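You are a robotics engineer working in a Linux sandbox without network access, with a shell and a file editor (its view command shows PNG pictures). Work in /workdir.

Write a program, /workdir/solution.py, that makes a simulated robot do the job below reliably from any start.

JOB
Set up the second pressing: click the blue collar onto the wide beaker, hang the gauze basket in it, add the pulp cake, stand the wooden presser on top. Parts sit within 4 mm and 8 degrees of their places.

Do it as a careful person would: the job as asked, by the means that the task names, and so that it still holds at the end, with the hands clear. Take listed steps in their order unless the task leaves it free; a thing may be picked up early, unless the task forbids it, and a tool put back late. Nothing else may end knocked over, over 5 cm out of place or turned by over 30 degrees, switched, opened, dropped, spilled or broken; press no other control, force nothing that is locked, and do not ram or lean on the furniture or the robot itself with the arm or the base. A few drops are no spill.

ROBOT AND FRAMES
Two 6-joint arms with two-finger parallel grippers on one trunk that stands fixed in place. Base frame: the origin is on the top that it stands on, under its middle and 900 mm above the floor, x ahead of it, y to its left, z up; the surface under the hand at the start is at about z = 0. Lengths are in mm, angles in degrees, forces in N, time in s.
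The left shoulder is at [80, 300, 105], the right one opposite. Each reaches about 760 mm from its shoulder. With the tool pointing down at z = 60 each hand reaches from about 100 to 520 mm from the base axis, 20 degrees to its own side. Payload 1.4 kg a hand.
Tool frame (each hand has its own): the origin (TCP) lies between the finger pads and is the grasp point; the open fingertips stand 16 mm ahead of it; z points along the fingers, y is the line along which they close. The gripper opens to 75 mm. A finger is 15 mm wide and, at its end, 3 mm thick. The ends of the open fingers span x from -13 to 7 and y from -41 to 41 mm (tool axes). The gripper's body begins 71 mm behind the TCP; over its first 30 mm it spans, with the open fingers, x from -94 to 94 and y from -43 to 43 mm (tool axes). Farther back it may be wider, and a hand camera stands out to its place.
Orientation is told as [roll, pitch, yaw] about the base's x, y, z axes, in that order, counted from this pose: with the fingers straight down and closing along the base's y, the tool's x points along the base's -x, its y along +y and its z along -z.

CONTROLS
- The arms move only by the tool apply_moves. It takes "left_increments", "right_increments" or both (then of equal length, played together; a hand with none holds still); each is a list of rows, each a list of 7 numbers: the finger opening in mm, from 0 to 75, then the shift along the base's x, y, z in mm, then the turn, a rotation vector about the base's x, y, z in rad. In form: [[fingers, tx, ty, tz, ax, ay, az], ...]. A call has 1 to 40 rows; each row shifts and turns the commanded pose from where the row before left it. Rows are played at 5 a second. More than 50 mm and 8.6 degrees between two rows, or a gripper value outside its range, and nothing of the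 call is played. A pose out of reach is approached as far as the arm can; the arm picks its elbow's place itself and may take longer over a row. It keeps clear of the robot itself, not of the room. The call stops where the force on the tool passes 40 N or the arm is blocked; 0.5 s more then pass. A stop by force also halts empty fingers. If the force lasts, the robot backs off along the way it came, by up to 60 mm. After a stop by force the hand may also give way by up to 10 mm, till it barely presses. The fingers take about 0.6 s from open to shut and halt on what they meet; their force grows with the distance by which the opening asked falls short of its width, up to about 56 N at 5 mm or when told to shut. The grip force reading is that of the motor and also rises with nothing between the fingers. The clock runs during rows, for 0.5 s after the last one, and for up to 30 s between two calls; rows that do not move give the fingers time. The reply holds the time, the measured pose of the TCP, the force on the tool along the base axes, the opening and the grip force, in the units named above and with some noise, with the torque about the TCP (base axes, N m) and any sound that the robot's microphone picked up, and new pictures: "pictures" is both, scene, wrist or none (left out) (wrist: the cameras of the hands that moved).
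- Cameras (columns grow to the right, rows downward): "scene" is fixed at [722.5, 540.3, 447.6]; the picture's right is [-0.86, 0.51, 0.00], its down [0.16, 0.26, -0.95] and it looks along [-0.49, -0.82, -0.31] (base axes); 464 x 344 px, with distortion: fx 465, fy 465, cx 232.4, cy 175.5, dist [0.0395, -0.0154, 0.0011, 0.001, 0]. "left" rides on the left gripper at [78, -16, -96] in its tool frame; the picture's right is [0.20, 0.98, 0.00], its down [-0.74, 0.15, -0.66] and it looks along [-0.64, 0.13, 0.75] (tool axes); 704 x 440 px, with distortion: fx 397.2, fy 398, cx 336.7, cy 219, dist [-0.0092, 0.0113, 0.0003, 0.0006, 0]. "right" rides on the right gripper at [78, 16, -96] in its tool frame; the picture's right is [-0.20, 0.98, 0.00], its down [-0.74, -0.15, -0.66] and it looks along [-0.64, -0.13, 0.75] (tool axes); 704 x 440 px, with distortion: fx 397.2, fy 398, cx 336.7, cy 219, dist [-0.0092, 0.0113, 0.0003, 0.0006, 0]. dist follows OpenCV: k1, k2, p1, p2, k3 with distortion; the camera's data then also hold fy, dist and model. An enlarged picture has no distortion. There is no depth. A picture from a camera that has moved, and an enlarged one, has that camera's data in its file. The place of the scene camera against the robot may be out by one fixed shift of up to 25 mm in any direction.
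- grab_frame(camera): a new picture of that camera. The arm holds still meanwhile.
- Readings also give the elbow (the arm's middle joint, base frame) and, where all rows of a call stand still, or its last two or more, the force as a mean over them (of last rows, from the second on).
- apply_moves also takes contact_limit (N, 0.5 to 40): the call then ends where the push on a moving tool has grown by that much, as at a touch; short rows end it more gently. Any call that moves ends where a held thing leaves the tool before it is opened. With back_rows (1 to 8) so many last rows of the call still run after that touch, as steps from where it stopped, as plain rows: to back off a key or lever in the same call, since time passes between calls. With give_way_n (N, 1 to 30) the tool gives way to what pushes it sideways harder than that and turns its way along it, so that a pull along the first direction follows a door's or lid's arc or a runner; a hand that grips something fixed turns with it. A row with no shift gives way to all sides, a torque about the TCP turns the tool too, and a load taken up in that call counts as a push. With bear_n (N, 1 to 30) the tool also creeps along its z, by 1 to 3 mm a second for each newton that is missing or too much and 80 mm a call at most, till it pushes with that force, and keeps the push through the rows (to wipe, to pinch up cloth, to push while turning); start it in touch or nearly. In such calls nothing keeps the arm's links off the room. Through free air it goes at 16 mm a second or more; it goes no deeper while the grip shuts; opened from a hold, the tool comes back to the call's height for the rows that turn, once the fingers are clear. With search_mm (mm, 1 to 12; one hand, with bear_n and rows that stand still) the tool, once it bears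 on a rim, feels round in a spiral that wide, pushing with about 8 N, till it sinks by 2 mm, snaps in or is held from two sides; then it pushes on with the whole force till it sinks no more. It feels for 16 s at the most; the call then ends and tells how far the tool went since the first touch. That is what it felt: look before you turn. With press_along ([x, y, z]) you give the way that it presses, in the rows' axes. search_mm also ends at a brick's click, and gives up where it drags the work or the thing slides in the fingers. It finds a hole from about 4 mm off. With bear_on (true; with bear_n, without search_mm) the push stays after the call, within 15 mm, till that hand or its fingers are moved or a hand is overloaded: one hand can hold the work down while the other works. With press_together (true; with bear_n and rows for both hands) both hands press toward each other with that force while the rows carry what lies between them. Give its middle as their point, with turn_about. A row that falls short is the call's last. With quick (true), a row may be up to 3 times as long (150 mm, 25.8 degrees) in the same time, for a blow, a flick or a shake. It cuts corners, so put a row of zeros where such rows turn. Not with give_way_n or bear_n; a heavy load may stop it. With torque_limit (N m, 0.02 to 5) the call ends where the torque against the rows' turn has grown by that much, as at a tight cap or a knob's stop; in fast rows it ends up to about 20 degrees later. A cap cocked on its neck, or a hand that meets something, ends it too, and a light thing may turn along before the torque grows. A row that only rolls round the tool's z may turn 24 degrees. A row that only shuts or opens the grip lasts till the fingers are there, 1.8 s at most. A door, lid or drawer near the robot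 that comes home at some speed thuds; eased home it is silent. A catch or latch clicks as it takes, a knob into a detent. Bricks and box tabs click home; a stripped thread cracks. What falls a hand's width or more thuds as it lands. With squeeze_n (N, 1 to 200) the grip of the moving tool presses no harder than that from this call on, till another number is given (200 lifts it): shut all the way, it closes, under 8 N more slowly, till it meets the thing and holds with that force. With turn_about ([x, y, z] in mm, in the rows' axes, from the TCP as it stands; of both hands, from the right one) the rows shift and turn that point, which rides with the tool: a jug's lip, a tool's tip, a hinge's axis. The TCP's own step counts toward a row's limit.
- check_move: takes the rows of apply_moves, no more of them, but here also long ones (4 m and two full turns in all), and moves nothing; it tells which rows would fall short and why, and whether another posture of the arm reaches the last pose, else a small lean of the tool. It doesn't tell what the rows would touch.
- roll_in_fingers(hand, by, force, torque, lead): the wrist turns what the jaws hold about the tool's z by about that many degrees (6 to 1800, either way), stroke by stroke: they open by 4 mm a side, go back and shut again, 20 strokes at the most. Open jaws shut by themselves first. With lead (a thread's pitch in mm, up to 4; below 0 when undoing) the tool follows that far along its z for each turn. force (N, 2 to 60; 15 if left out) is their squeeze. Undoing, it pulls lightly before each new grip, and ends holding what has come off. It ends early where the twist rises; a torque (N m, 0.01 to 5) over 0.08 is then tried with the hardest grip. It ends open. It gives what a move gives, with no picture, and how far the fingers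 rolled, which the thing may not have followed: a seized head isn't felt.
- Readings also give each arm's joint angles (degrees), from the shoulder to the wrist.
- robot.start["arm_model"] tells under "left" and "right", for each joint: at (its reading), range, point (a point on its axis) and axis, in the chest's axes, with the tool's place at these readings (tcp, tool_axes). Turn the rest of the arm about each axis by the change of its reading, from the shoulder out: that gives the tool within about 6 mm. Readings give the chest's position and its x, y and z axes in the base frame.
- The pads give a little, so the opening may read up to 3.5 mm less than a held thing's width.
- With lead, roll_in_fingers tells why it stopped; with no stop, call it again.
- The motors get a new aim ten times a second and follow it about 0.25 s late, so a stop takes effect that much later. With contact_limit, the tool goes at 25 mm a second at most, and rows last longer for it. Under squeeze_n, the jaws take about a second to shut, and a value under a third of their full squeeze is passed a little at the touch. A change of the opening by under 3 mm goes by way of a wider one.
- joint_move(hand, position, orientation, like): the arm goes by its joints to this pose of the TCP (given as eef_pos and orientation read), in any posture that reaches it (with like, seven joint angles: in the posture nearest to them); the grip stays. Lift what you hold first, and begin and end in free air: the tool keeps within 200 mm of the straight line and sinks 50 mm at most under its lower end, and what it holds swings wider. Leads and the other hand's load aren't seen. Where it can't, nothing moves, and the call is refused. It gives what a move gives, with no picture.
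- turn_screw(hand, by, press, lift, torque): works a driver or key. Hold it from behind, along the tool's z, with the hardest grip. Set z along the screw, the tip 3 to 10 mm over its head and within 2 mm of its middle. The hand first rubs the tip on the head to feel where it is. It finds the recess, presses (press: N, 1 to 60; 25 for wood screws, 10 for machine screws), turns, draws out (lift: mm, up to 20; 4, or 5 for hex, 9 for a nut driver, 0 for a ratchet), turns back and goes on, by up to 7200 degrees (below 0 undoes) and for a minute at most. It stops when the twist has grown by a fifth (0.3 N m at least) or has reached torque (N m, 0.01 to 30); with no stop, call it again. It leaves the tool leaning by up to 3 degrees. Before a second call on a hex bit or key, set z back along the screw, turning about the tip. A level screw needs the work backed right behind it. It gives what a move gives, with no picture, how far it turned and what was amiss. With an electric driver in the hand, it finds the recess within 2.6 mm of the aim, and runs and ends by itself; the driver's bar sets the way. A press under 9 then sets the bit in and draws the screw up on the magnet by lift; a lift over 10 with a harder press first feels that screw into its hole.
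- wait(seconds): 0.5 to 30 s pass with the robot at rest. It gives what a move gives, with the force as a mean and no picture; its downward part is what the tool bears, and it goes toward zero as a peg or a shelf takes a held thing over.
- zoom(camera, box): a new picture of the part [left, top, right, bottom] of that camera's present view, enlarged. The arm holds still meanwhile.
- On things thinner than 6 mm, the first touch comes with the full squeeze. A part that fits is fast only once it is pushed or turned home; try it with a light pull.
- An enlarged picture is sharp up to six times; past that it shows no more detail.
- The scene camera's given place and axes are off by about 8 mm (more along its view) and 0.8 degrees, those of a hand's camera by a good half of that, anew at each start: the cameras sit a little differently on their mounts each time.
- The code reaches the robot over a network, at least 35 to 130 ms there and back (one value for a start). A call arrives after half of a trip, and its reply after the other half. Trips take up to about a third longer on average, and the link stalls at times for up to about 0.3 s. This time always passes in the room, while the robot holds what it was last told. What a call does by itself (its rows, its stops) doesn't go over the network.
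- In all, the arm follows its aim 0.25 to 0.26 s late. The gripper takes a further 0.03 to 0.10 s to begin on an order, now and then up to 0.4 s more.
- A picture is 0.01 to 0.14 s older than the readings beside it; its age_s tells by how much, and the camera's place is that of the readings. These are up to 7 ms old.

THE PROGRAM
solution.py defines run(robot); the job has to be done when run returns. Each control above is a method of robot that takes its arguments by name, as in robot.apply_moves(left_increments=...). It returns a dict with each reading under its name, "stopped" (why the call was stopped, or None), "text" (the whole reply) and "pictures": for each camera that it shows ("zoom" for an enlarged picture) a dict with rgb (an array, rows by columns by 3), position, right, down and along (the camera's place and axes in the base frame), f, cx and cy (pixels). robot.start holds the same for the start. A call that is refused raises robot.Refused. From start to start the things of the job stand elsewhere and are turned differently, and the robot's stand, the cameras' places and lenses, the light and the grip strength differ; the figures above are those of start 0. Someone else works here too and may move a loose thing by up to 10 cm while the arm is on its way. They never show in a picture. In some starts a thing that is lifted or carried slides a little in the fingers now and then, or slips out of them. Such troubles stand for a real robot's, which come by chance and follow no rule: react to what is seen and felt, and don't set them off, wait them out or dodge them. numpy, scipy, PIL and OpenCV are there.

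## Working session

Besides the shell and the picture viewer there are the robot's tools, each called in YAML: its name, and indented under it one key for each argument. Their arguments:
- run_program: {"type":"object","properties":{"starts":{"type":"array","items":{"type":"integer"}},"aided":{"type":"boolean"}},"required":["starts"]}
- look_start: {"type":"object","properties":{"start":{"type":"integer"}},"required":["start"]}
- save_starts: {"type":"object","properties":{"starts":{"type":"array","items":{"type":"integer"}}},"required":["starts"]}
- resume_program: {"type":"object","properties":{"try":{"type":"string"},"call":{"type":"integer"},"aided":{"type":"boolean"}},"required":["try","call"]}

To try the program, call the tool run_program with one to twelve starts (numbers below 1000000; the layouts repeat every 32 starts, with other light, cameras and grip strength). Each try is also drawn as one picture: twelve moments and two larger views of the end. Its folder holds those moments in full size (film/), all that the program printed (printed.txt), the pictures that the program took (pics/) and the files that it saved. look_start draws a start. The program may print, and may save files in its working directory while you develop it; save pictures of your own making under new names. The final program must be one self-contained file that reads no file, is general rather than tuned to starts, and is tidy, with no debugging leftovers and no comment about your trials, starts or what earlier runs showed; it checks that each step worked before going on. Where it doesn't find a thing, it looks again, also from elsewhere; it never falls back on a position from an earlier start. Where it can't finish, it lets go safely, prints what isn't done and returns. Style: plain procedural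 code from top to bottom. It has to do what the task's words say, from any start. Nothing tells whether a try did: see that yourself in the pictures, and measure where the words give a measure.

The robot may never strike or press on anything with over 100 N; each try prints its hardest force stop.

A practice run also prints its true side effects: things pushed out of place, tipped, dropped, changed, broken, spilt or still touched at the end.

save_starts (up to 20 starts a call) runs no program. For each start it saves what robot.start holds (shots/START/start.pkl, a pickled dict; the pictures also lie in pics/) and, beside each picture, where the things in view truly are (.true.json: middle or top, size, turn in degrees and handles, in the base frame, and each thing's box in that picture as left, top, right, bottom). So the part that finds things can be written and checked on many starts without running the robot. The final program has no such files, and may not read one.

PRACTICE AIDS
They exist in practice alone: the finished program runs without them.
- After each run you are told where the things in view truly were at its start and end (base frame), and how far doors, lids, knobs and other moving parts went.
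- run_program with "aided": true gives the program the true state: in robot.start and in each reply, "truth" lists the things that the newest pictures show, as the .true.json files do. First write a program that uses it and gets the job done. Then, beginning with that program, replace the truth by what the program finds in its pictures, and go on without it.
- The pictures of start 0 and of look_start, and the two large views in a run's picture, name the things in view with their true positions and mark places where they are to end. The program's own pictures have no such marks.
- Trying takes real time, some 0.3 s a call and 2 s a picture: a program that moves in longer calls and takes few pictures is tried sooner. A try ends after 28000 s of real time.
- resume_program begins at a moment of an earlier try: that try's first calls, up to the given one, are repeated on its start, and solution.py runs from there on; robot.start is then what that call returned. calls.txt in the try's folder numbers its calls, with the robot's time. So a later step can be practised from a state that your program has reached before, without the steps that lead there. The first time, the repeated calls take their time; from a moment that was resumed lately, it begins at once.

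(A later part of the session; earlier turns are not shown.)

```bash
cd /workdir && ls && wc -l src/*.py && cat src/10_head.py src/20_arms.py
```

```text
a1.py
a2.py
arms.pkl
bump.py
cover.py
dbg.py
dets.pkl
dev.py
ds.py
e1.py
ed.py
em.py
em2.py
em3.py
em4.py
ex1.py
ex10.py
ex11.py
ex12.py
ex2.py
ex3.py
ex4.py
ex5.py
ex6.py
ex7.py
ex8.py
ex9.py
exd.txt
exr.py
fing.py
fing2.py
geo.py
k1.pkl
k1.py
k10.pkl
k10.py
k11.py
k12.py
k13.pkl
k13.py
k14.py
k15.py
k2.py
k3.py
k4.py
k5.py
k6.py
k7.py
k8.pkl
k8.py
k9.py
kin.py
lg.sh
lib.py
mem.py
mk.sh
mont.py
mounts.pkl
mv.py
pics
pl.py
pl2.py
pw.py
res.py
runs
s1.pkl
s1.py
s2.py
s3.py
shots
sm.sh
solution.py
src
src_old1
src_old2
src_old3
src_old4
start0
t1.py
t2.py
t3.py
t4.py
tab.py
tv.py
v
  187 src/10_head.py
  184 src/20_arms.py
  287 src/30_vision.py
  180 src/40_world.py
  203 src/50_plan.py
  397 src/60_job.py
 1438 total
"""Sets up the second pressing: collar onto the beaker, basket into the collar,
pulp cake into the basket, presser onto the cake.

Every part is round, so the hand cameras find it by fitting circles of known size.
Lengths are in mm and poses are (position, rotation matrix) in the base frame.
"""
from types import SimpleNamespace

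import cv2
import numpy as np
from scipy.ndimage import gaussian_filter1d, maximum_filter
from scipy.optimize import least_squares

HANDS = ("left", "right")
UP = np.array([0.0, 0.0, 1.0])
TOOL_DOWN = np.diag([-1.0, 1.0, -1.0])
JOINTS = [0, 1, 3, 4, 5, 6]  # the six of the seven joint readings that move
BACKLASH = np.array([0.19, 0.05, 0.04, 0.09, 0.1, 0.1])  # degrees by which each link trails its joint's reading
SLACK = BACKLASH + [0.27, 0.9, 0.82, 0.65, 0.55, 0.5]  # and by which it trails its command
# What is unknown about an arm, as mean and spread: the zeros of its joints and a twist of the hand, in degrees,
# and the error of the tool's place in the starting posture, in mm.
ERROR_MEAN = np.array([0, 0.6, -0.5, 2, 0, 0.5, 0, -0.3, 0, 0.5, 0, -1.5])
ERROR_SPREAD = np.array([0.85, 0.7, 0.7, 2.2, 2.5, 2.1, 0.45, 0.45, 0.3, 1.5, 2, 1.7])

# The parts, measured from the middle of their foot.
#   rings:   (radius, height, kind of edge that the circle makes in a picture)
#   profile: (radius, height) of the outside, from the foot up
#   search:  height and radii of the circles by which the part is first spotted
#   handle:  (inner radius, outer radius, height, colour)
#   mouth:   (radius, height) of the opening through which other parts show
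PARTS = {
    "collar": dict(
        feature="blue", search=(13, (62.5, 40)), handle=(64, 127, 14, "blue"), mouth=(39, 12),
        rings=[(62.5, 15, "outline"), (62.0, 0.5, "outline"),
               (42.3, 15, "hole"), (40, 12.8, "hole"), (40, 10, "hole")],
        profile=[(62.0, 0.5), (62.5, 15)]),
    "beaker": dict(
        feature="light", search=(80, (55.4,)), rings=[(55.4, 79.6, "ridge")],
        profile=[(56, 0), (56, 80)]),
    "basket": dict(
        feature="steel", search=(58, (38.6,)), handle=(57, 118, 57, "red"), mouth=(37, 58),
        rings=[(38.6, 58, "ridge"), (47, 43, "step")],
        profile=[(36, 0), (38, 3), (38, 42), (47, 42.5), (47, 43), (38.5, 43.5), (39.5, 58)]),
    "cake": dict(
        feature="pulp", search=(22, (24,)),
        rings=[(23.5, 25, "outline"), (24.3, 21, "outline"), (24.3, 2, "outline")],
        profile=[(24.3, 2), (24.3, 21), (23.5, 25)]),
    "presser": dict(
        feature="wood", search=(12, (33.5,)),
        rings=[(33.5, 1, "outline"), (33.5, 13.5, "outline"), (30, 16, "outline"),
               (15.2, 65, "outline"), (15.2, 73, "outline"), (11.5, 77.5, "outline")],
        profile=[(33.5, 1), (33.5, 13.5), (30, 16), (15, 16.5), (10, 25), (10, 58),
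                 (15.2, 65), (15.2, 73), (11.5, 77.5)]),
    "tumbler": dict(
        feature="light", search=(104, (37.2,)), rings=[(37.2, 104, "ridge")],
        profile=[(32, 0), (37, 105)]),
    "pot": dict(
        feature="light", search=(100, (100,)), handle=(130, 250, 108, "red"), rings=[(100, 99.5, "outline")],
        profile=[(85, 0), (88, 96), (100, 99.5)]),
}
CLUTTER = ("tumbler", "pot")  # the tall things that stand near the work; the pot carries a strainer with a long handle

# How each part is taken and where it goes.
#   pinch:   radius and height on the part of the spot that the fingers close on
#   depth:   how far ahead of the TCP that spot lies;  pitch: the best lean of the fingers
#   opening: of the fingers on the way in;  width: the least and the most while they hold;  squeeze: in N
#   onto:    the part that it is centred on
#   entry, seat: height of its foot over that part's foot as it reaches the rim and when it is home
#   off:     how far from the middle it may seem to sit; the collar and the basket centre themselves
STEPS = {
    "collar": dict(pinch=(51.2, 10), depth=10, pitch=15, opening=46, width=(16, 28), squeeze=40,
                   onto="beaker", entry=80, seat=70, off=8),
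    "basket": dict(pinch=(38.3, 54), depth=11, pitch=15, opening=26, width=(0.9, 10), squeeze=25,
                   onto="collar", entry=15, seat=-25, off=8),
    "cake": dict(pinch=(0, 16), depth=11, pitch=15, opening=75, width=(42, 57), squeeze=12,
                 onto="basket", entry=58, seat=4, off=2.2),
    "presser": dict(pinch=(0, 69), depth=-18, pitch=8, opening=52, width=(16, 35), squeeze=40,
                    onto="basket", entry=58, seat=30, off=2.6),
}
CAKE_TOP = 30  # over the foot of the basket that it lies in
LEVEL = (2, 0.3)  # the doubt in height and tilt about a part that is known to stand level
ATTEMPTS = 9
PITCHES = (0, 8, 15, 22, 30)
YAWS = np.arange(-180, 180, 15.0)
CLEAR = 125  # a height above all the dishes on the counter
LOW_DISHES = 65  # and one above the bowls and plates
OVERHANG = 85  # and one under the strainer's handle
WORK_RADIUS = 450  # the parts of the job stand this close together
FAR_SIDE = 490  # the x from which tall appliances may stand

# Postures, the same for both arms.
PARKED = np.array([0, -28, 95, 80, 90, 0.0])
FIRST_LOOK = np.array([10, -25, 95, 82, 80, 60.0])
SURVEY = np.array([[42, -29, 104, 82, 62, 112], [20, -5, 80, 82, 63, 112],
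                   [0, -22, 92, 82, 75, 112], [5, -28, 104, 82, 100, 112.0]])
WIDER_SURVEY = np.array([[0, -37, 103, 80, 114, 104], [-6, -19, 92, 73, 114, 92], [8, -20, 98, 84, 55, 98],
                         [40, -34, 104, 67, 107, 87], [33, -35, 97, 84, 86, 62], [60, -5, 85, 84, 90, 0],
                         [0, -22, 92, 82, 100, -112.0]])

# The right hand's camera in its tool frame; the left one is its mirror image.
MOUNT_POSITION = np.array([78.3, 16.1, -96.1])
MOUNT_AXES = np.array([[-0.2029, 0.9792, 0.0], [-0.7386, -0.1530, -0.6565], [-0.6428, -0.1332, 0.7543]]).T
FINGERTIP = np.array([1, 0, 16.3])  # of the shut fingers
# A finger in the tool frame, y counted from its pad: its outline as the camera sees it, and convex pieces.
FINGER_OUTLINE = np.array([[8, 17.6, -40.5], [7.7, 6.6, -13.5], [7.2, 1.6, 15.6], [5, 0, 15.6],
                           [-4.9, 0, 16.4], [-17.8, -0.5, -0.5], [-48.5, 1.6, -35.5]])
FINGER_PIECES = [np.array([[7.5, 2.5, 16.5], [7, 0, 16.5], [-5, 0, 16.5], [-5, 2.5, 16.5],
                           [8, 6.6, -13.5], [8, 0, -13.5], [-29, 0, -13.5], [-29, 6.6, -13.5]]),
                 np.array([[8, 6.6, -13.5], [8, 0, -13.5], [-29, 0, -13.5], [-29, 6.6, -13.5],
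                           [9, 24, -52], [9, 0, -52], [-70, 0, -52], [-70, 24, -52]]),
                 np.array([[x, y, z] for x in (11, -94) for y in (-60, 27) for z in (-51, -62)])]


class Setback(Exception):
    """A step didn't go as planned, and is worth another try."""


class DeadEnd(Exception):
    """The job can't be finished."""


# ---------------------------------------------------------------- geometry

def unit(v):
    return v / (np.linalg.norm(v, axis=-1, keepdims=True) + 1e-12)


def rotation(vector):
    return cv2.Rodrigues(np.array(vector, float))[0]


def rotation_vector(matrix):
    skew = np.array([matrix[2, 1] - matrix[1, 2], matrix[0, 2] - matrix[2, 0], matrix[1, 0] - matrix[0, 1]]) / 2
    sine, cosine = np.linalg.norm(skew), (np.trace(matrix) - 1) / 2
    if sine < 1e-3 and cosine < 0:
        return cv2.Rodrigues(np.ascontiguousarray(matrix))[0].ravel()
    return skew * np.arctan2(sine, cosine) / max(sine, 1e-12)


def about_z(degrees):
    return rotation([0, 0, np.radians(degrees)])


def swing(a, b):
    """The shortest rotation that takes direction a to direction b."""
    axis = np.cross(a, b)
    return rotation(unit(axis) * np.arctan2(np.linalg.norm(axis), a @ b))


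def angle_between(a, b):
    return np.degrees(np.arctan2(np.linalg.norm(np.cross(a, b)), a @ b))


def heading(v):
    return np.degrees(np.arctan2(v[..., 1], v[..., 0]))


def direction(degrees):
    a = np.radians(degrees)
    return np.stack([np.cos(a), np.sin(a), np.zeros_like(a)], -1)


def place_points(pose, points):
    return pose[0] + points @ pose[1].T


def compose(a, b):
    return a[0] + a[1] @ b[0], a[1] @ b[1]


def invert(pose):
    return -pose[1].T @ pose[0], pose[1].T


def circle(radius, height, count=48):
    return radius * direction(np.arange(count) * 360 / count) + height * UP


def raised(pose, height):
    return pose[0] + height * UP, pose[1]


def apart(a, b):
    """The distance between two places, seen from above."""
    return np.linalg.norm((a - b)[..., :2], axis=-1)


# ---------------------------------------------------------------- arms

def make_arm(robot, hand):
    model, chest = robot.start["arm_model"][hand], np.array(robot.start["chest position"])
    left, _, right = np.linalg.svd(np.array(model["tool_axes"]).T)
    limits = np.array(model["range"], float)[JOINTS]
    arm = SimpleNamespace(
        robot=robot, hand=hand, zero=np.array(model["at"])[JOINTS], low=limits[:, 0] + 3, high=limits[:, 1] - 3,
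        points=np.array(model["point"])[JOINTS] + chest, axes=unit(np.array(model["axis"], float)[JOINTS]),
        tool=(np.array(model["tcp"]) + chest, left @ right), mount=nominal_mount(hand),
        lead=np.zeros(6), grip=75.0, load=None, heard="")
    set_errors(arm, ERROR_MEAN)
    note(arm, robot.start)
    arm.command = chain(arm, arm.q)[0]
    return arm


def set_errors(arm, errors):
    arm.errors, arm.offsets, arm.twist = errors, errors[:6], rotation(np.radians(errors[6:9]))
    arm.shift = arm.tool[0] + errors[9:] - chain(arm, arm.zero + arm.offsets)[0][0]


def note(arm, reply):
    arm.q = np.array(reply[arm.hand + "_joint angles"])[JOINTS] - BACKLASH * np.clip(arm.lead / SLACK, -1, 1)
    arm.opening = reply[arm.hand + "_opening"]
    arm.heard += "".join(line for line in reply.get("text", "").splitlines() if line.startswith("heard"))
    return reply


def chain(arm, angles):
    """The tool's pose and the joints' points and axes, for one posture or many."""
    turns = np.radians(angles - arm.zero)[..., None, None]
    shift, turned = np.zeros(angles.shape[:-1] + (3,)), np.eye(3)
    points, axes = [], []
    for i, (point, axis) in enumerate(zip(arm.points, arm.axes)):
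        cross, turn = np.cross(np.eye(3), axis), turns[..., i, :, :]
        points.append(shift + turned @ point)
        turned = turned @ (np.eye(3) + np.sin(turn) * cross + (1 - np.cos(turn)) * (cross @ cross))
        axes.append(turned @ axis)
        shift = points[-1] - turned @ point
    return (shift + turned @ arm.tool[0], turned @ arm.tool[1]), np.stack(points, -2), np.stack(axes, -2)


def tool_pose(arm, q=None):
    """Where the tool truly is in this posture (the present one if none is given)."""
    position, axes = chain(arm, (arm.q if q is None else q) + arm.offsets)[0]
    return position + arm.shift, axes @ arm.twist


def solve(arm, pose, seed=None, lever=200.0):
    """Joint readings that come closest to one pose or many, and by how much they miss.

    A turn of one radian counts as much as `lever` mm: a short lever gives up the orientation first.
    """
    pose = pose[0] - arm.shift, pose[1] @ arm.twist.T
    if seed is None:
        seed = np.tile([0.0, 0, 90, 70, 90, 0], pose[0].shape[:-1] + (1,))
        seed[..., 0] = heading(pose[0] - arm.points[0]) * arm.axes[0][2]
    q = np.clip(seed, arm.low, arm.high)
    for _ in range(30):
        (position, turned), points, axes = chain(arm, q + arm.offsets)
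        miss = np.concatenate([pose[0] - position, lever / 2 * np.cross(turned, pose[1], axis=-2).sum(-1)], -1)
        slopes = np.concatenate([np.cross(axes, position[..., None, :] - points), lever * axes], -1)
        pull = (slopes @ miss[..., None])[..., 0]
        slopes = slopes * ~((q >= arm.high) & (pull > 0) | (q <= arm.low) & (pull < 0))[..., None]
        step = np.degrees(np.linalg.solve(slopes @ np.swapaxes(slopes, -1, -2) + 100 * np.eye(6),
                                          slopes @ miss[..., None])[..., 0])
        if np.abs(step).max() < 0.005:
            break
        q = np.clip(q + step / np.maximum(1, np.abs(step).max(-1, keepdims=True) / 20), arm.low, arm.high)
    return q, np.linalg.norm(pose[0] - position, axis=-1) + lever / 1.4 * np.linalg.norm(turned - pose[1], axis=(-2, -1))


def play(arm, rows, **options):
    """Plays rows of shift and turn with the present grip; returns the last reply. A stop is a setback."""
    for first in range(0, len(rows), 40):
        batch = rows[first:first + 40]
        increments = [[float(arm.grip), *map(float, row)] for row in batch]
        reply = note(arm, arm.robot.apply_moves(**{arm.hand + "_increments": increments}, **options))
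        if reply["stopped"]:
            arm.lead, arm.command = np.zeros(6), chain(arm, arm.q)[0]
            raise Setback(reply["stopped"])
        for row in batch:
            arm.command = arm.command[0] + row[:3], rotation(row[3:]) @ arm.command[1]
    return reply


def row_between(a, b):
    return np.r_[b[0] - a[0], rotation_vector(b[1] @ a[1].T)]


def rows_through(arm, commands):
    """The shifts and turns that take the commanded pose from each posture to the next."""
    poses = list(zip(*chain(arm, np.array(commands))[0]))
    return [row_between(a, b) for a, b in zip(poses, poses[1:])]


def shortened(rows):
    """The same move in rows that are short enough, with a still one at the end."""
    counts = [int(max(np.linalg.norm(row[:3]) / 45, np.linalg.norm(row[3:]) / 0.14)) + 1 for row in rows]
    return [row / count for row, count in zip(rows, counts) for _ in range(count)] + [np.zeros(6)]


def relax(arm):
    """Takes the command back to where the arm is, so that it no longer pushes on anything."""
    arm.lead = np.zeros(6)
    play(arm, shortened([row_between(arm.command, chain(arm, arm.q)[0])]))


def follow(arm, path):
    """Takes the arm through these postures, commanding each joint ahead by as much as it trails."""
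    start = reached = arm.q
    commands = [arm.q + arm.lead]
    for q in path:
        moves = np.abs(q - reached) > 0.08
        arm.lead = np.where(moves, SLACK * np.sign(q - reached), arm.lead)
        reached = np.where(moves, q, reached)
        commands.append(reached + arm.lead)
    play(arm, shortened(rows_through(arm, commands)))
    miss = np.abs(reached - arm.q).max()
    if miss > 3:
        relax(arm)
    elif miss < 0.6 and np.abs(reached - start).max() > 8:  # a long move that arrives leaves no push behind
        arm.command = chain(arm, arm.q + arm.lead)[0]


def can_reach(arm, postures):
    """Whether the arm can go through these postures without meeting the robot itself."""
    way = np.vstack([np.linspace(a, b, 4)[1:] for a, b in zip([arm.q, *postures], postures)])
    rows = [[float(arm.grip), *map(float, row)] for row in rows_through(arm, [arm.q + arm.lead, *way])]
    return "fall short" not in arm.robot.check_move(**{arm.hand + "_increments": rows})["text"]


def eased(steps):
    """Shares of a move, row by row, that start and end slowly."""
    count = int(steps) + 1
    return (1 - np.cos(np.pi * np.arange(1, count + 1) / count))[:, None] / 2


def travel(arm, q):
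    """Moves by the joints, for long ways above everything."""
    distance = np.linalg.norm(tool_pose(arm, q)[0] - tool_pose(arm)[0])
    follow(arm, arm.q + eased(max(distance / 24, np.abs(q - arm.q).max() / 4.5) + 1) * (q - arm.q))


def glide(arm, pose, pace=10.0, lever=200.0):
    """Moves the tool along a straight line, by about `pace` mm a row."""
    position, axes = tool_pose(arm)
    turn = rotation_vector(pose[1] @ axes.T)
    shares = eased(max(np.linalg.norm(pose[0] - position), 200 * np.linalg.norm(turn)) / pace)
    poses = position + shares * (pose[0] - position), np.array([rotation(s * turn) @ axes for s in shares])
    follow(arm, solve(arm, poses, np.tile(arm.q, (len(shares), 1)), lever)[0])


def creep(arm, point, goal, stride, push_limit=4):
    """Lowers a point of the tool frame to the goal in short steps, each aimed anew; stops where it meets something.

    Returns the way that is left to go.
    """
    push = 0.0
    while True:
        position, axes = tool_pose(arm)
        way = goal - position - axes @ point
        if way[2] > -1.2 or push > push_limit:
            return way
        aim = position + way * [1, 1, 1 / np.ceil(-way[2] / stride)]
        follow(arm, [solve(arm, (aim, axes), arm.q, 100)[0]])
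        push = max(0, push + tool_pose(arm)[0][2] - aim[2] - 0.7)


def home_in(arm, point, goal):
    """Creeps to a goal in free air, and does so again from above if it arrives beside it."""
    for tolerance in (1.0, 1.2, 1.5, np.inf):
        way = creep(arm, point, goal, 5)
        if np.hypot(*way[:2]) < tolerance:
            return way
        glide(arm, (tool_pose(arm)[0] + way + 9 * UP, tool_pose(arm)[1]), 5)


def set_grip(arm, opening, **options):
    arm.grip = opening
    play(arm, np.zeros((3, 6)), **options)
```

```bash
cd /workdir && cat src/60_job.py
```

```text
# ---------------------------------------------------------------- moving about and looking

def above_all(cell, arm, pose):
    """The pose raised so that the hand and its load are above everything."""
    return raised(pose, max(0, safe_height(cell) - place_points(pose, carried_points(arm))[:, 2].min()))


def high_posture(cell, arm, pose):
    """A posture straight over the pose and above everything; the tool leans if it has to."""
    q, axes = solve(arm, pose)[0], pose[1]
    for _ in range(2):
        q = solve(arm, (above_all(cell, arm, (pose[0], axes))[0], pose[1]), q, lever=40)[0]
        axes = tool_pose(arm, q)[1]
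    return q


def rise(cell, arm):
    high = above_all(cell, arm, tool_pose(arm))
    if high[0][2] - tool_pose(arm)[0][2] > 5:
        glide(arm, high, 12, lever=40)


def park(arms, opening=None):
    """Takes the arms out of the way, and sets their fingers if an opening is given."""
    for arm in arms:
        arm.grip = arm.grip if opening is None else opening
        if np.abs(arm.q - PARKED).max() > 4:
            travel(arm, PARKED)
        if abs(arm.opening - arm.grip) > 2:
            set_grip(arm, arm.grip)


def refit(view, name, pose, doubt):
    """The best fit of a part near the given pose, searching ever more widely for its edges."""
    fits = []
    for reach in (8, 16, 30):
        fits.append(fit_part(view, name, pose, doubt, reach))
        if fits[-1]["support"] > 0.75:
            break
    return max(fits, key=lambda fit: fit["support"] * min(1, fit["seen"] / max(0.7 * fits[0]["seen"], 0.01)))


def look(arm):
    """A new picture, from which the load's place in the fingers is measured anew."""
    view = take_view(arm)
    if not arm.load:
        return view
    name, pose = arm.load[0], compose(view["tool"], arm.load[1])
    fit = refit(view, name, pose, (4, 4))
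    for slide, lean in ((8, 0), (4, 15), (4, -15)):
        if fit["support"] < 0.6:
            turn = rotation(np.radians(lean) * view["tool"][1][:, 1])
            pinch = place_points(view["tool"], STEPS[name]["depth"] * UP)
            guess = pinch + turn @ (pose[0] - pinch) - slide * UP, turn @ pose[1]
            fit = max(fit, refit(view, name, guess, (6, 10)), key=lambda fit: fit["support"])
    if fit["support"] < 0.45 or arm.opening < STEPS[name]["width"][0]:
        raise Setback(f"the {name} has shifted in the fingers")
    arm.load = name, compose(invert(view["tool"]), fit["pose"])
    return hide(view, name, fit["pose"])


def look_at(cell, arm, name, near, earlier, steep=False):
    """Takes a picture of a part's place from a viewpoint that isn't among the earlier ones, and adds it to them."""
    earlier.append(viewpoint(cell, arm, name, near, earlier, steep))
    travel(arm, earlier[-1])
    return look(arm)


def adopt(cell, view, fit):
    """Notes a new sighting of a known part; returns where its foot is in the eyes of this arm."""
    name, earlier = fit["name"], cell.poses[fit["name"]]
    local = compose(invert(view["tool"]), fit["pose"])
    if earlier[0][2] < 20:
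        cell.moves[name] += apart(fit["pose"][0], earlier[0]) > 12
        record(cell, view, fit)
        calibrate(cell)
    pose = level(compose(tool_pose(view["arm"], view["q"]), local))
    set_pose(cell, name, (np.r_[pose[0][:2], earlier[0][2]], pose[1] if fit.get("handle") else earlier[1]))
    return pose[0]


def sight(cell, arm, name, near):
    """Looks for a part around its known place, until two sightings agree; returns whether it was seen."""
    viewpoints = []
    cell.lost.add(name)
    while len(viewpoints) < 4:
        expected = cell.poses[name][0]
        view = look_at(cell, arm, name, near, viewpoints)
        fits = [fit for fit in detect(past_stack(cell, view, name), name, expected, 130, (4, 2))
                if convincing(cell, fit, expected[2], 14)
                or fit["score"] > 0.6 and np.linalg.norm(fit["pose"][0] - expected) < 20]
        agreed = fits and apart(adopt(cell, view, fits[0]), expected) < 15
        if agreed and (fits[0]["handle"] or "handle" not in PARTS[name] or name in cell.stack):
            break
    return name not in cell.lost


def over(cell, arm, name):
    """A posture from which the hand looks down on a part."""
    foot = cell.poses[name][0]
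    axes = about_z(heading(foot - arm.points[0])) @ rotation([0, -0.3, 0]) @ TOOL_DOWN
    return high_posture(cell, arm, (foot, axes))


def find(cell, name):
    """Looks for a lost part: around its last place, then all over the counter."""
    cell.sightings = [sighting for sighting in cell.sightings if sighting["stand"][0] != name]  # they may be false
    calibrate(cell)
    if name in cell.poses:
        park(cell.arms)
        cell.worker = min(cell.arms, key=lambda arm: abs(apart(arm.points[0], cell.poses[name][0]) - 250))
        sight(cell, cell.worker, name, over(cell, cell.worker, name))
    for postures in (SURVEY, WIDER_SURVEY):
        if name in cell.lost:
            park(cell.arms)
            search(cell, name, [view for arm in cell.arms for view in views_from(arm, postures)])
    if name in cell.lost:
        raise DeadEnd(f"the {name} is nowhere to be seen")


# ---------------------------------------------------------------- handling a part

def pick(cell, plan):
    arm, name, step = plan.arm, plan.name, STEPS[plan.name]
    arm.heard = ""

    def grasp(foot):
        return grasp_pose(name, foot, plan.pick_yaw, plan.pitch, plan.side)

    if plan.start[0][2] < 20:
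        far_end = grasp_pose(name, plan.base + step["entry"] * UP, plan.put_yaw, plan.pitch, plan.side)
        for wanted, place, pose in ((step["onto"], plan.base, far_end), (name, plan.start[0], grasp(plan.start[0]))):
            if not sight(cell, arm, wanted, high_posture(cell, arm, pose)) or apart(cell.poses[wanted][0], place) > 15:
                raise Setback(f"the {wanted} isn't where it was")
        if angle_between(cell.poses[name][1][:, 0], plan.start[1][:, 0]) > 20:
            raise Setback(f"the {name} has been turned")
    foot = cell.poses[name][0]
    travel(arm, high_posture(cell, arm, grasp(foot)))
    glide(arm, raised(grasp(foot), hover_height(name)), 14)
    view = take_view(arm)
    if foot[2] < 20:
        view = past_stack(cell, view, name)
    elif step["onto"] == "basket":
        view = hide(view, "basket", cell.poses["basket"], see_inside=True)
    fit = refit(view, name, cell.poses[name], (1.5, 1) if foot[2] < 20 else (4, 5))
    if fit["support"] < 0.5 or fit["seen"] < 0.25:
        cell.lost.add(name)
        raise Setback(f"the {name} isn't under the hand")
    foot = adopt(cell, view, fit)
    glide(arm, raised(grasp(foot), hover_height(name) - 10), 5)
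    glide(arm, raised(grasp(foot), 8), 6)
    creep(arm, np.zeros(3), grasp(foot)[0], 5)
    set_grip(arm, 0, squeeze_n=step["squeeze"])
    cell.moves[name] += 1
    if not step["width"][0] < arm.opening < step["width"][1]:
        set_grip(arm, step["opening"])
        raise Setback(f"the fingers missed the {name}")
    arm.load = name, compose(invert(tool_pose(arm)), (foot, cell.poses.pop(name)[1]))
    cell.free_spot = foot, plan.pick_yaw
    glide(arm, raised(tool_pose(arm), 18), 5)
    if foot[2] < 20:
        glide(arm, raised(grasp(foot), max(18, OVERHANG - height_of(name))), 10)
        cell.free_spot = foot + swerve(cell, arm), plan.pick_yaw
    rise(cell, arm)


def swerve(cell, arm):
    """Takes the load out from under whatever overhangs it; returns the shift."""
    position, axes = tool_pose(arm)
    shifts = np.vstack([np.zeros(3), *(circle(radius, 0, 12) for radius in (12, 24, 36, 50))])
    gaps = clearance(spread_points((position + shifts, axes), carried_points(arm)), obstacles(cell, arm, cell.poses))
    misses = solve(arm, (position + shifts, np.tile(axes, (len(shifts), 1, 1))), np.tile(arm.q, (len(shifts), 1)))[1]
    best = shifts[np.argmin(crowding(gaps, 15) + np.linalg.norm(shifts, axis=1) / 5 + misses)]
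    if best.any():
        glide(arm, (position + best, axes), 6)
    return best


def holding(arm, foot, yaw):
    """The tool's pose at this heading in which its load is level, with its foot at the given place."""
    upright = swing(arm.load[1][1][:, 2], UP)
    axes = about_z(yaw + 90 - heading(upright[:, 1])) @ upright
    return foot - axes @ arm.load[1][0], axes


def line_up(cell, plan):
    """Holds the load level over its target, seeing both in one picture; returns whether the target showed."""
    arm, step = plan.arm, STEPS[plan.name]
    onto, shown = step["onto"], False
    plan.base = cell.poses[onto][0]
    for gap in (25, 16):
        glide(arm, holding(arm, plan.base + (step["entry"] + gap) * UP, plan.put_yaw), 8)
        fit = refit(look(arm), onto, cell.poses[onto], LEVEL)
        if fit["support"] > 0.55 and apart(fit["pose"][0], cell.poses[onto][0]) < 10:
            plan.base, shown = fit["pose"][0], True
    return shown


def cake_release_height(arm):
    """How low the cake can go in the basket before the fingers, opened a little, would meet the rim."""
    points = (finger_points(arm.opening + 5, 2) - arm.load[1][0]) @ tool_pose(arm)[1].T
    return height_of("basket") - points[apart(points, 0) > 34.5, 2].min()


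def lower(plan):
    """Lowers the lined-up load to where it is let go; returns whether it got there."""
    arm, step, foot = plan.arm, STEPS[plan.name], plan.arm.load[1][0]
    glide(arm, holding(arm, plan.base + (step["entry"] + 11) * UP, plan.put_yaw), 4)
    home_in(arm, foot, plan.base + (step["entry"] + 5) * UP)
    if plan.name == "cake":
        way = home_in(arm, foot, plan.base + cake_release_height(arm) * UP)
    else:
        way = creep(arm, foot, plan.base + (step["seat"] - 1) * UP, 4 if plan.name == "collar" else 7)
    for _ in range(3):
        if plan.name == "collar" and not clicked(arm):
            glide(arm, raised(tool_pose(arm), -5), 3)
    relax(arm)
    return clicked(arm) if plan.name == "collar" else way[2] > -8


def clicked(arm):
    return "snap" in arm.heard or "click" in arm.heard


def let_go(cell, arm):
    name, pose = arm.load[0], compose(tool_pose(arm), arm.load[1])
    set_grip(arm, arm.opening + 5 if name == "cake" else STEPS[name]["opening"])
    cell.poses[name], arm.load = level(pose, pose[0][2] if pose[0][2] > 20 else 0), None
    if name == "cake" and pose[0][2] > 20:
        set_grip(arm, 40)  # away from the basket's wall
    glide(arm, raised(tool_pose(arm), 35), 7)
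    rise(cell, arm)


def put(cell, plan):
    arm, name, step = plan.arm, plan.name, STEPS[plan.name]
    onto, confirmed = step["onto"], False
    for _ in range(5):
        rise(cell, arm)
        travel(arm, high_posture(cell, arm, holding(arm, cell.poses[onto][0] + (step["entry"] + 25) * UP, plan.put_yaw)))
        if line_up(cell, plan) or confirmed:
            cell.moves[onto] += 1
            if lower(plan):
                let_go(cell, arm)
                return
            glide(arm, raised(tool_pose(arm), 25), 5)
        rise(cell, arm)
        confirmed = sight(cell, arm, onto, arm.q)
        if not confirmed:
            raise Setback(f"the {onto} isn't where it was")
        if apart(cell.poses[onto][0], plan.base) > 15:
            plan = plan_transfer(cell, name, held=plan)
    raise Setback(f"the {name} won't go home")


def withdraw(cell):
    """Sets down what the working hand still holds, and lifts it above everything."""
    arm = cell.worker
    if arm.load:
        play(arm, np.zeros((15, 6)))  # time for empty fingers to shut
        name, pose = arm.load[0], compose(tool_pose(arm), arm.load[1])
        step = STEPS[name]
        seat = cell.poses[step["onto"]][0] + step["seat"] * UP
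        if arm.opening < 0.9:
            over_stack = apart(pose[0], seat) < 90
            cell.poses[name], arm.load = level(pose, seat[2] if over_stack else 0), None
            if not over_stack:
                cell.lost.add(name)
        elif name == "collar" and clicked(arm):
            let_go(cell, arm)
        else:
            foot, yaw = cell.free_spot
            rise(cell, arm)
            travel(arm, high_posture(cell, arm, holding(arm, foot, yaw)))
            glide(arm, holding(arm, foot + 25 * UP, yaw))
            creep(arm, arm.load[1][0], foot, 6)
            relax(arm)
            let_go(cell, arm)
    rise(cell, arm)


def seat_errors(cell, arm, name, viewpoints):
    """One look at a part on the stack: its way from its place and its tilt, or None if it doesn't show there."""
    onto = STEPS[name]["onto"]
    view = look_at(cell, arm, "collar" if name == "collar" else "basket", arm.q, viewpoints, steep=onto == "basket")
    base = cell.poses[onto]
    if onto == "basket":
        fit = refit(view, onto, base, LEVEL)
        if fit["support"] < 0.5:
            cell.lost.add(onto)
            raise Setback("the basket isn't where it was")
        adopt(cell, view, fit)
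        view, base = hide(view, onto, fit["pose"], see_inside=True), fit["pose"]
    seat = base[0] + STEPS[name]["seat"] * UP
    fits = [fit for fit in detect(view, name, seat, 25 if onto == "basket" else 120, (0.3, 0.3) if name == "cake" else (6, 6))
            if abs(fit["pose"][0][2] - seat[2]) < 20]
    if fits:
        position, axes = fits[0]["pose"]
        cell.poses[name] = position, level(fits[0]["pose"] if fits[0]["handle"] else cell.poses[name])[1]
        return np.r_[position - seat, np.degrees(axes[:2, 2])]


def in_place(cell, name, leeway):
    """Whether a part that was let go over the stack sits in its place. If it isn't there at all, it is lost."""
    arm, step, viewpoints, errors = cell.worker, STEPS[name], [], []
    arm.grip = 0
    for margin in (1, 0):  # one look is enough only if it leaves no doubt
        error = seat_errors(cell, arm, name, viewpoints)
        if error is not None:
            errors.append(error)
        if errors:
            mean = np.mean(errors, 0)
            cell.poses[name] = cell.poses[step["onto"]][0] + step["seat"] * UP + mean[:3], cell.poses[name][1]
            if (np.hypot(*mean[:2]) < step["off"] + leeway - margin and abs(mean[2]) < 7
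                    and np.hypot(*mean[3:]) < 4.5 + leeway and (name != "collar" or clicked(arm))):
                return True
    if not errors:
        cell.poses[name] = level(cell.poses[name], 0)
        cell.lost.add(name)
    return False


def nudge(cell):
    """Drags the cake to the middle of the basket, with the tips of the shut fingers on its top."""
    park(cell.arms, 0)
    plan = plan_nudge(cell)
    arm = cell.worker = plan.arm
    offset = (cell.poses["cake"][0] - cell.poses["basket"][0]) * [1, 1, 0]
    above = cell.poses["basket"][0] + offset + (height_of("basket") + 15) * UP - plan.axes @ FINGERTIP, plan.axes
    travel(arm, high_posture(cell, arm, above))
    glide(arm, above)
    fit = refit(take_view(arm), "basket", cell.poses["basket"], LEVEL)
    if fit["support"] < 0.5:
        raise Setback("the basket isn't under the hand")
    top = fit["pose"][0] + offset + CAKE_TOP * UP
    home_in(arm, FINGERTIP, top + 8 * UP)
    creep(arm, FINGERTIP, top - 12 * UP, 3, push_limit=2)
    goal = tool_pose(arm)[0] - offset - 1.5 * unit(offset)  # the cake trails the fingers a little
    for _ in range(8):
        position, axes = tool_pose(arm)
        way = (goal - position) * [1, 1, 0]
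        if np.linalg.norm(way) < 1.2:
            break
        glide(arm, (position + unit(way) * min(np.linalg.norm(way), 4), axes), 4)
    relax(arm)
    glide(arm, raised(tool_pose(arm), 40), 7)


# ---------------------------------------------------------------- the job

def do_step(cell, name):
    """Puts one part in its place, starting over after each setback."""
    onto = STEPS[name]["onto"]
    for attempt in range(ATTEMPTS):
        try:
            withdraw(cell)
            if onto in cell.lost:
                find(cell, onto)
            if name in cell.poses and cell.poses[name][0][2] > 20:
                if in_place(cell, name, min(0.3 * attempt, 1.4)):
                    height = cell.poses[onto][0][2] + STEPS[name]["seat"]
                    cell.stack.append(name)
                    set_pose(cell, name, level(cell.poses[onto if onto == "basket" else name], height))
                    return
                if name == "cake" and name not in cell.lost:
                    nudge(cell)
                    continue
            if name in cell.lost:
                find(cell, name)
            park(cell.arms, STEPS[name]["opening"])
            plan = plan_transfer(cell, name)
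            cell.worker = plan.arm
            pick(cell, plan)
            put(cell, plan)
        except Setback as why:
            print(f"Trying the {name} again: {why}.")
    raise DeadEnd(f"the {name} didn't get to its place in {ATTEMPTS} tries")


def run(robot):
    arms = [make_arm(robot, hand) for hand in HANDS]
    cell = SimpleNamespace(arms=arms, worker=arms[0], poses={}, clutter=[], stack=["beaker"], lost={"beaker", *STEPS},
                           sightings=[], moves=dict.fromkeys(PARTS, 0), free_spot=None)
    try:
        survey(cell)
        for name in STEPS:
            do_step(cell, name)
        print("The second pressing is set up.")
    except (Setback, DeadEnd) as why:
        print(f"Giving up: {why}. Not in place:", ", ".join(name for name in STEPS if name not in cell.stack))
    for _ in range(3):
        try:
            withdraw(cell)
            park(cell.arms)
            return
        except Setback as why:
            print(f"Stopped while clearing the hands: {why}.")
```

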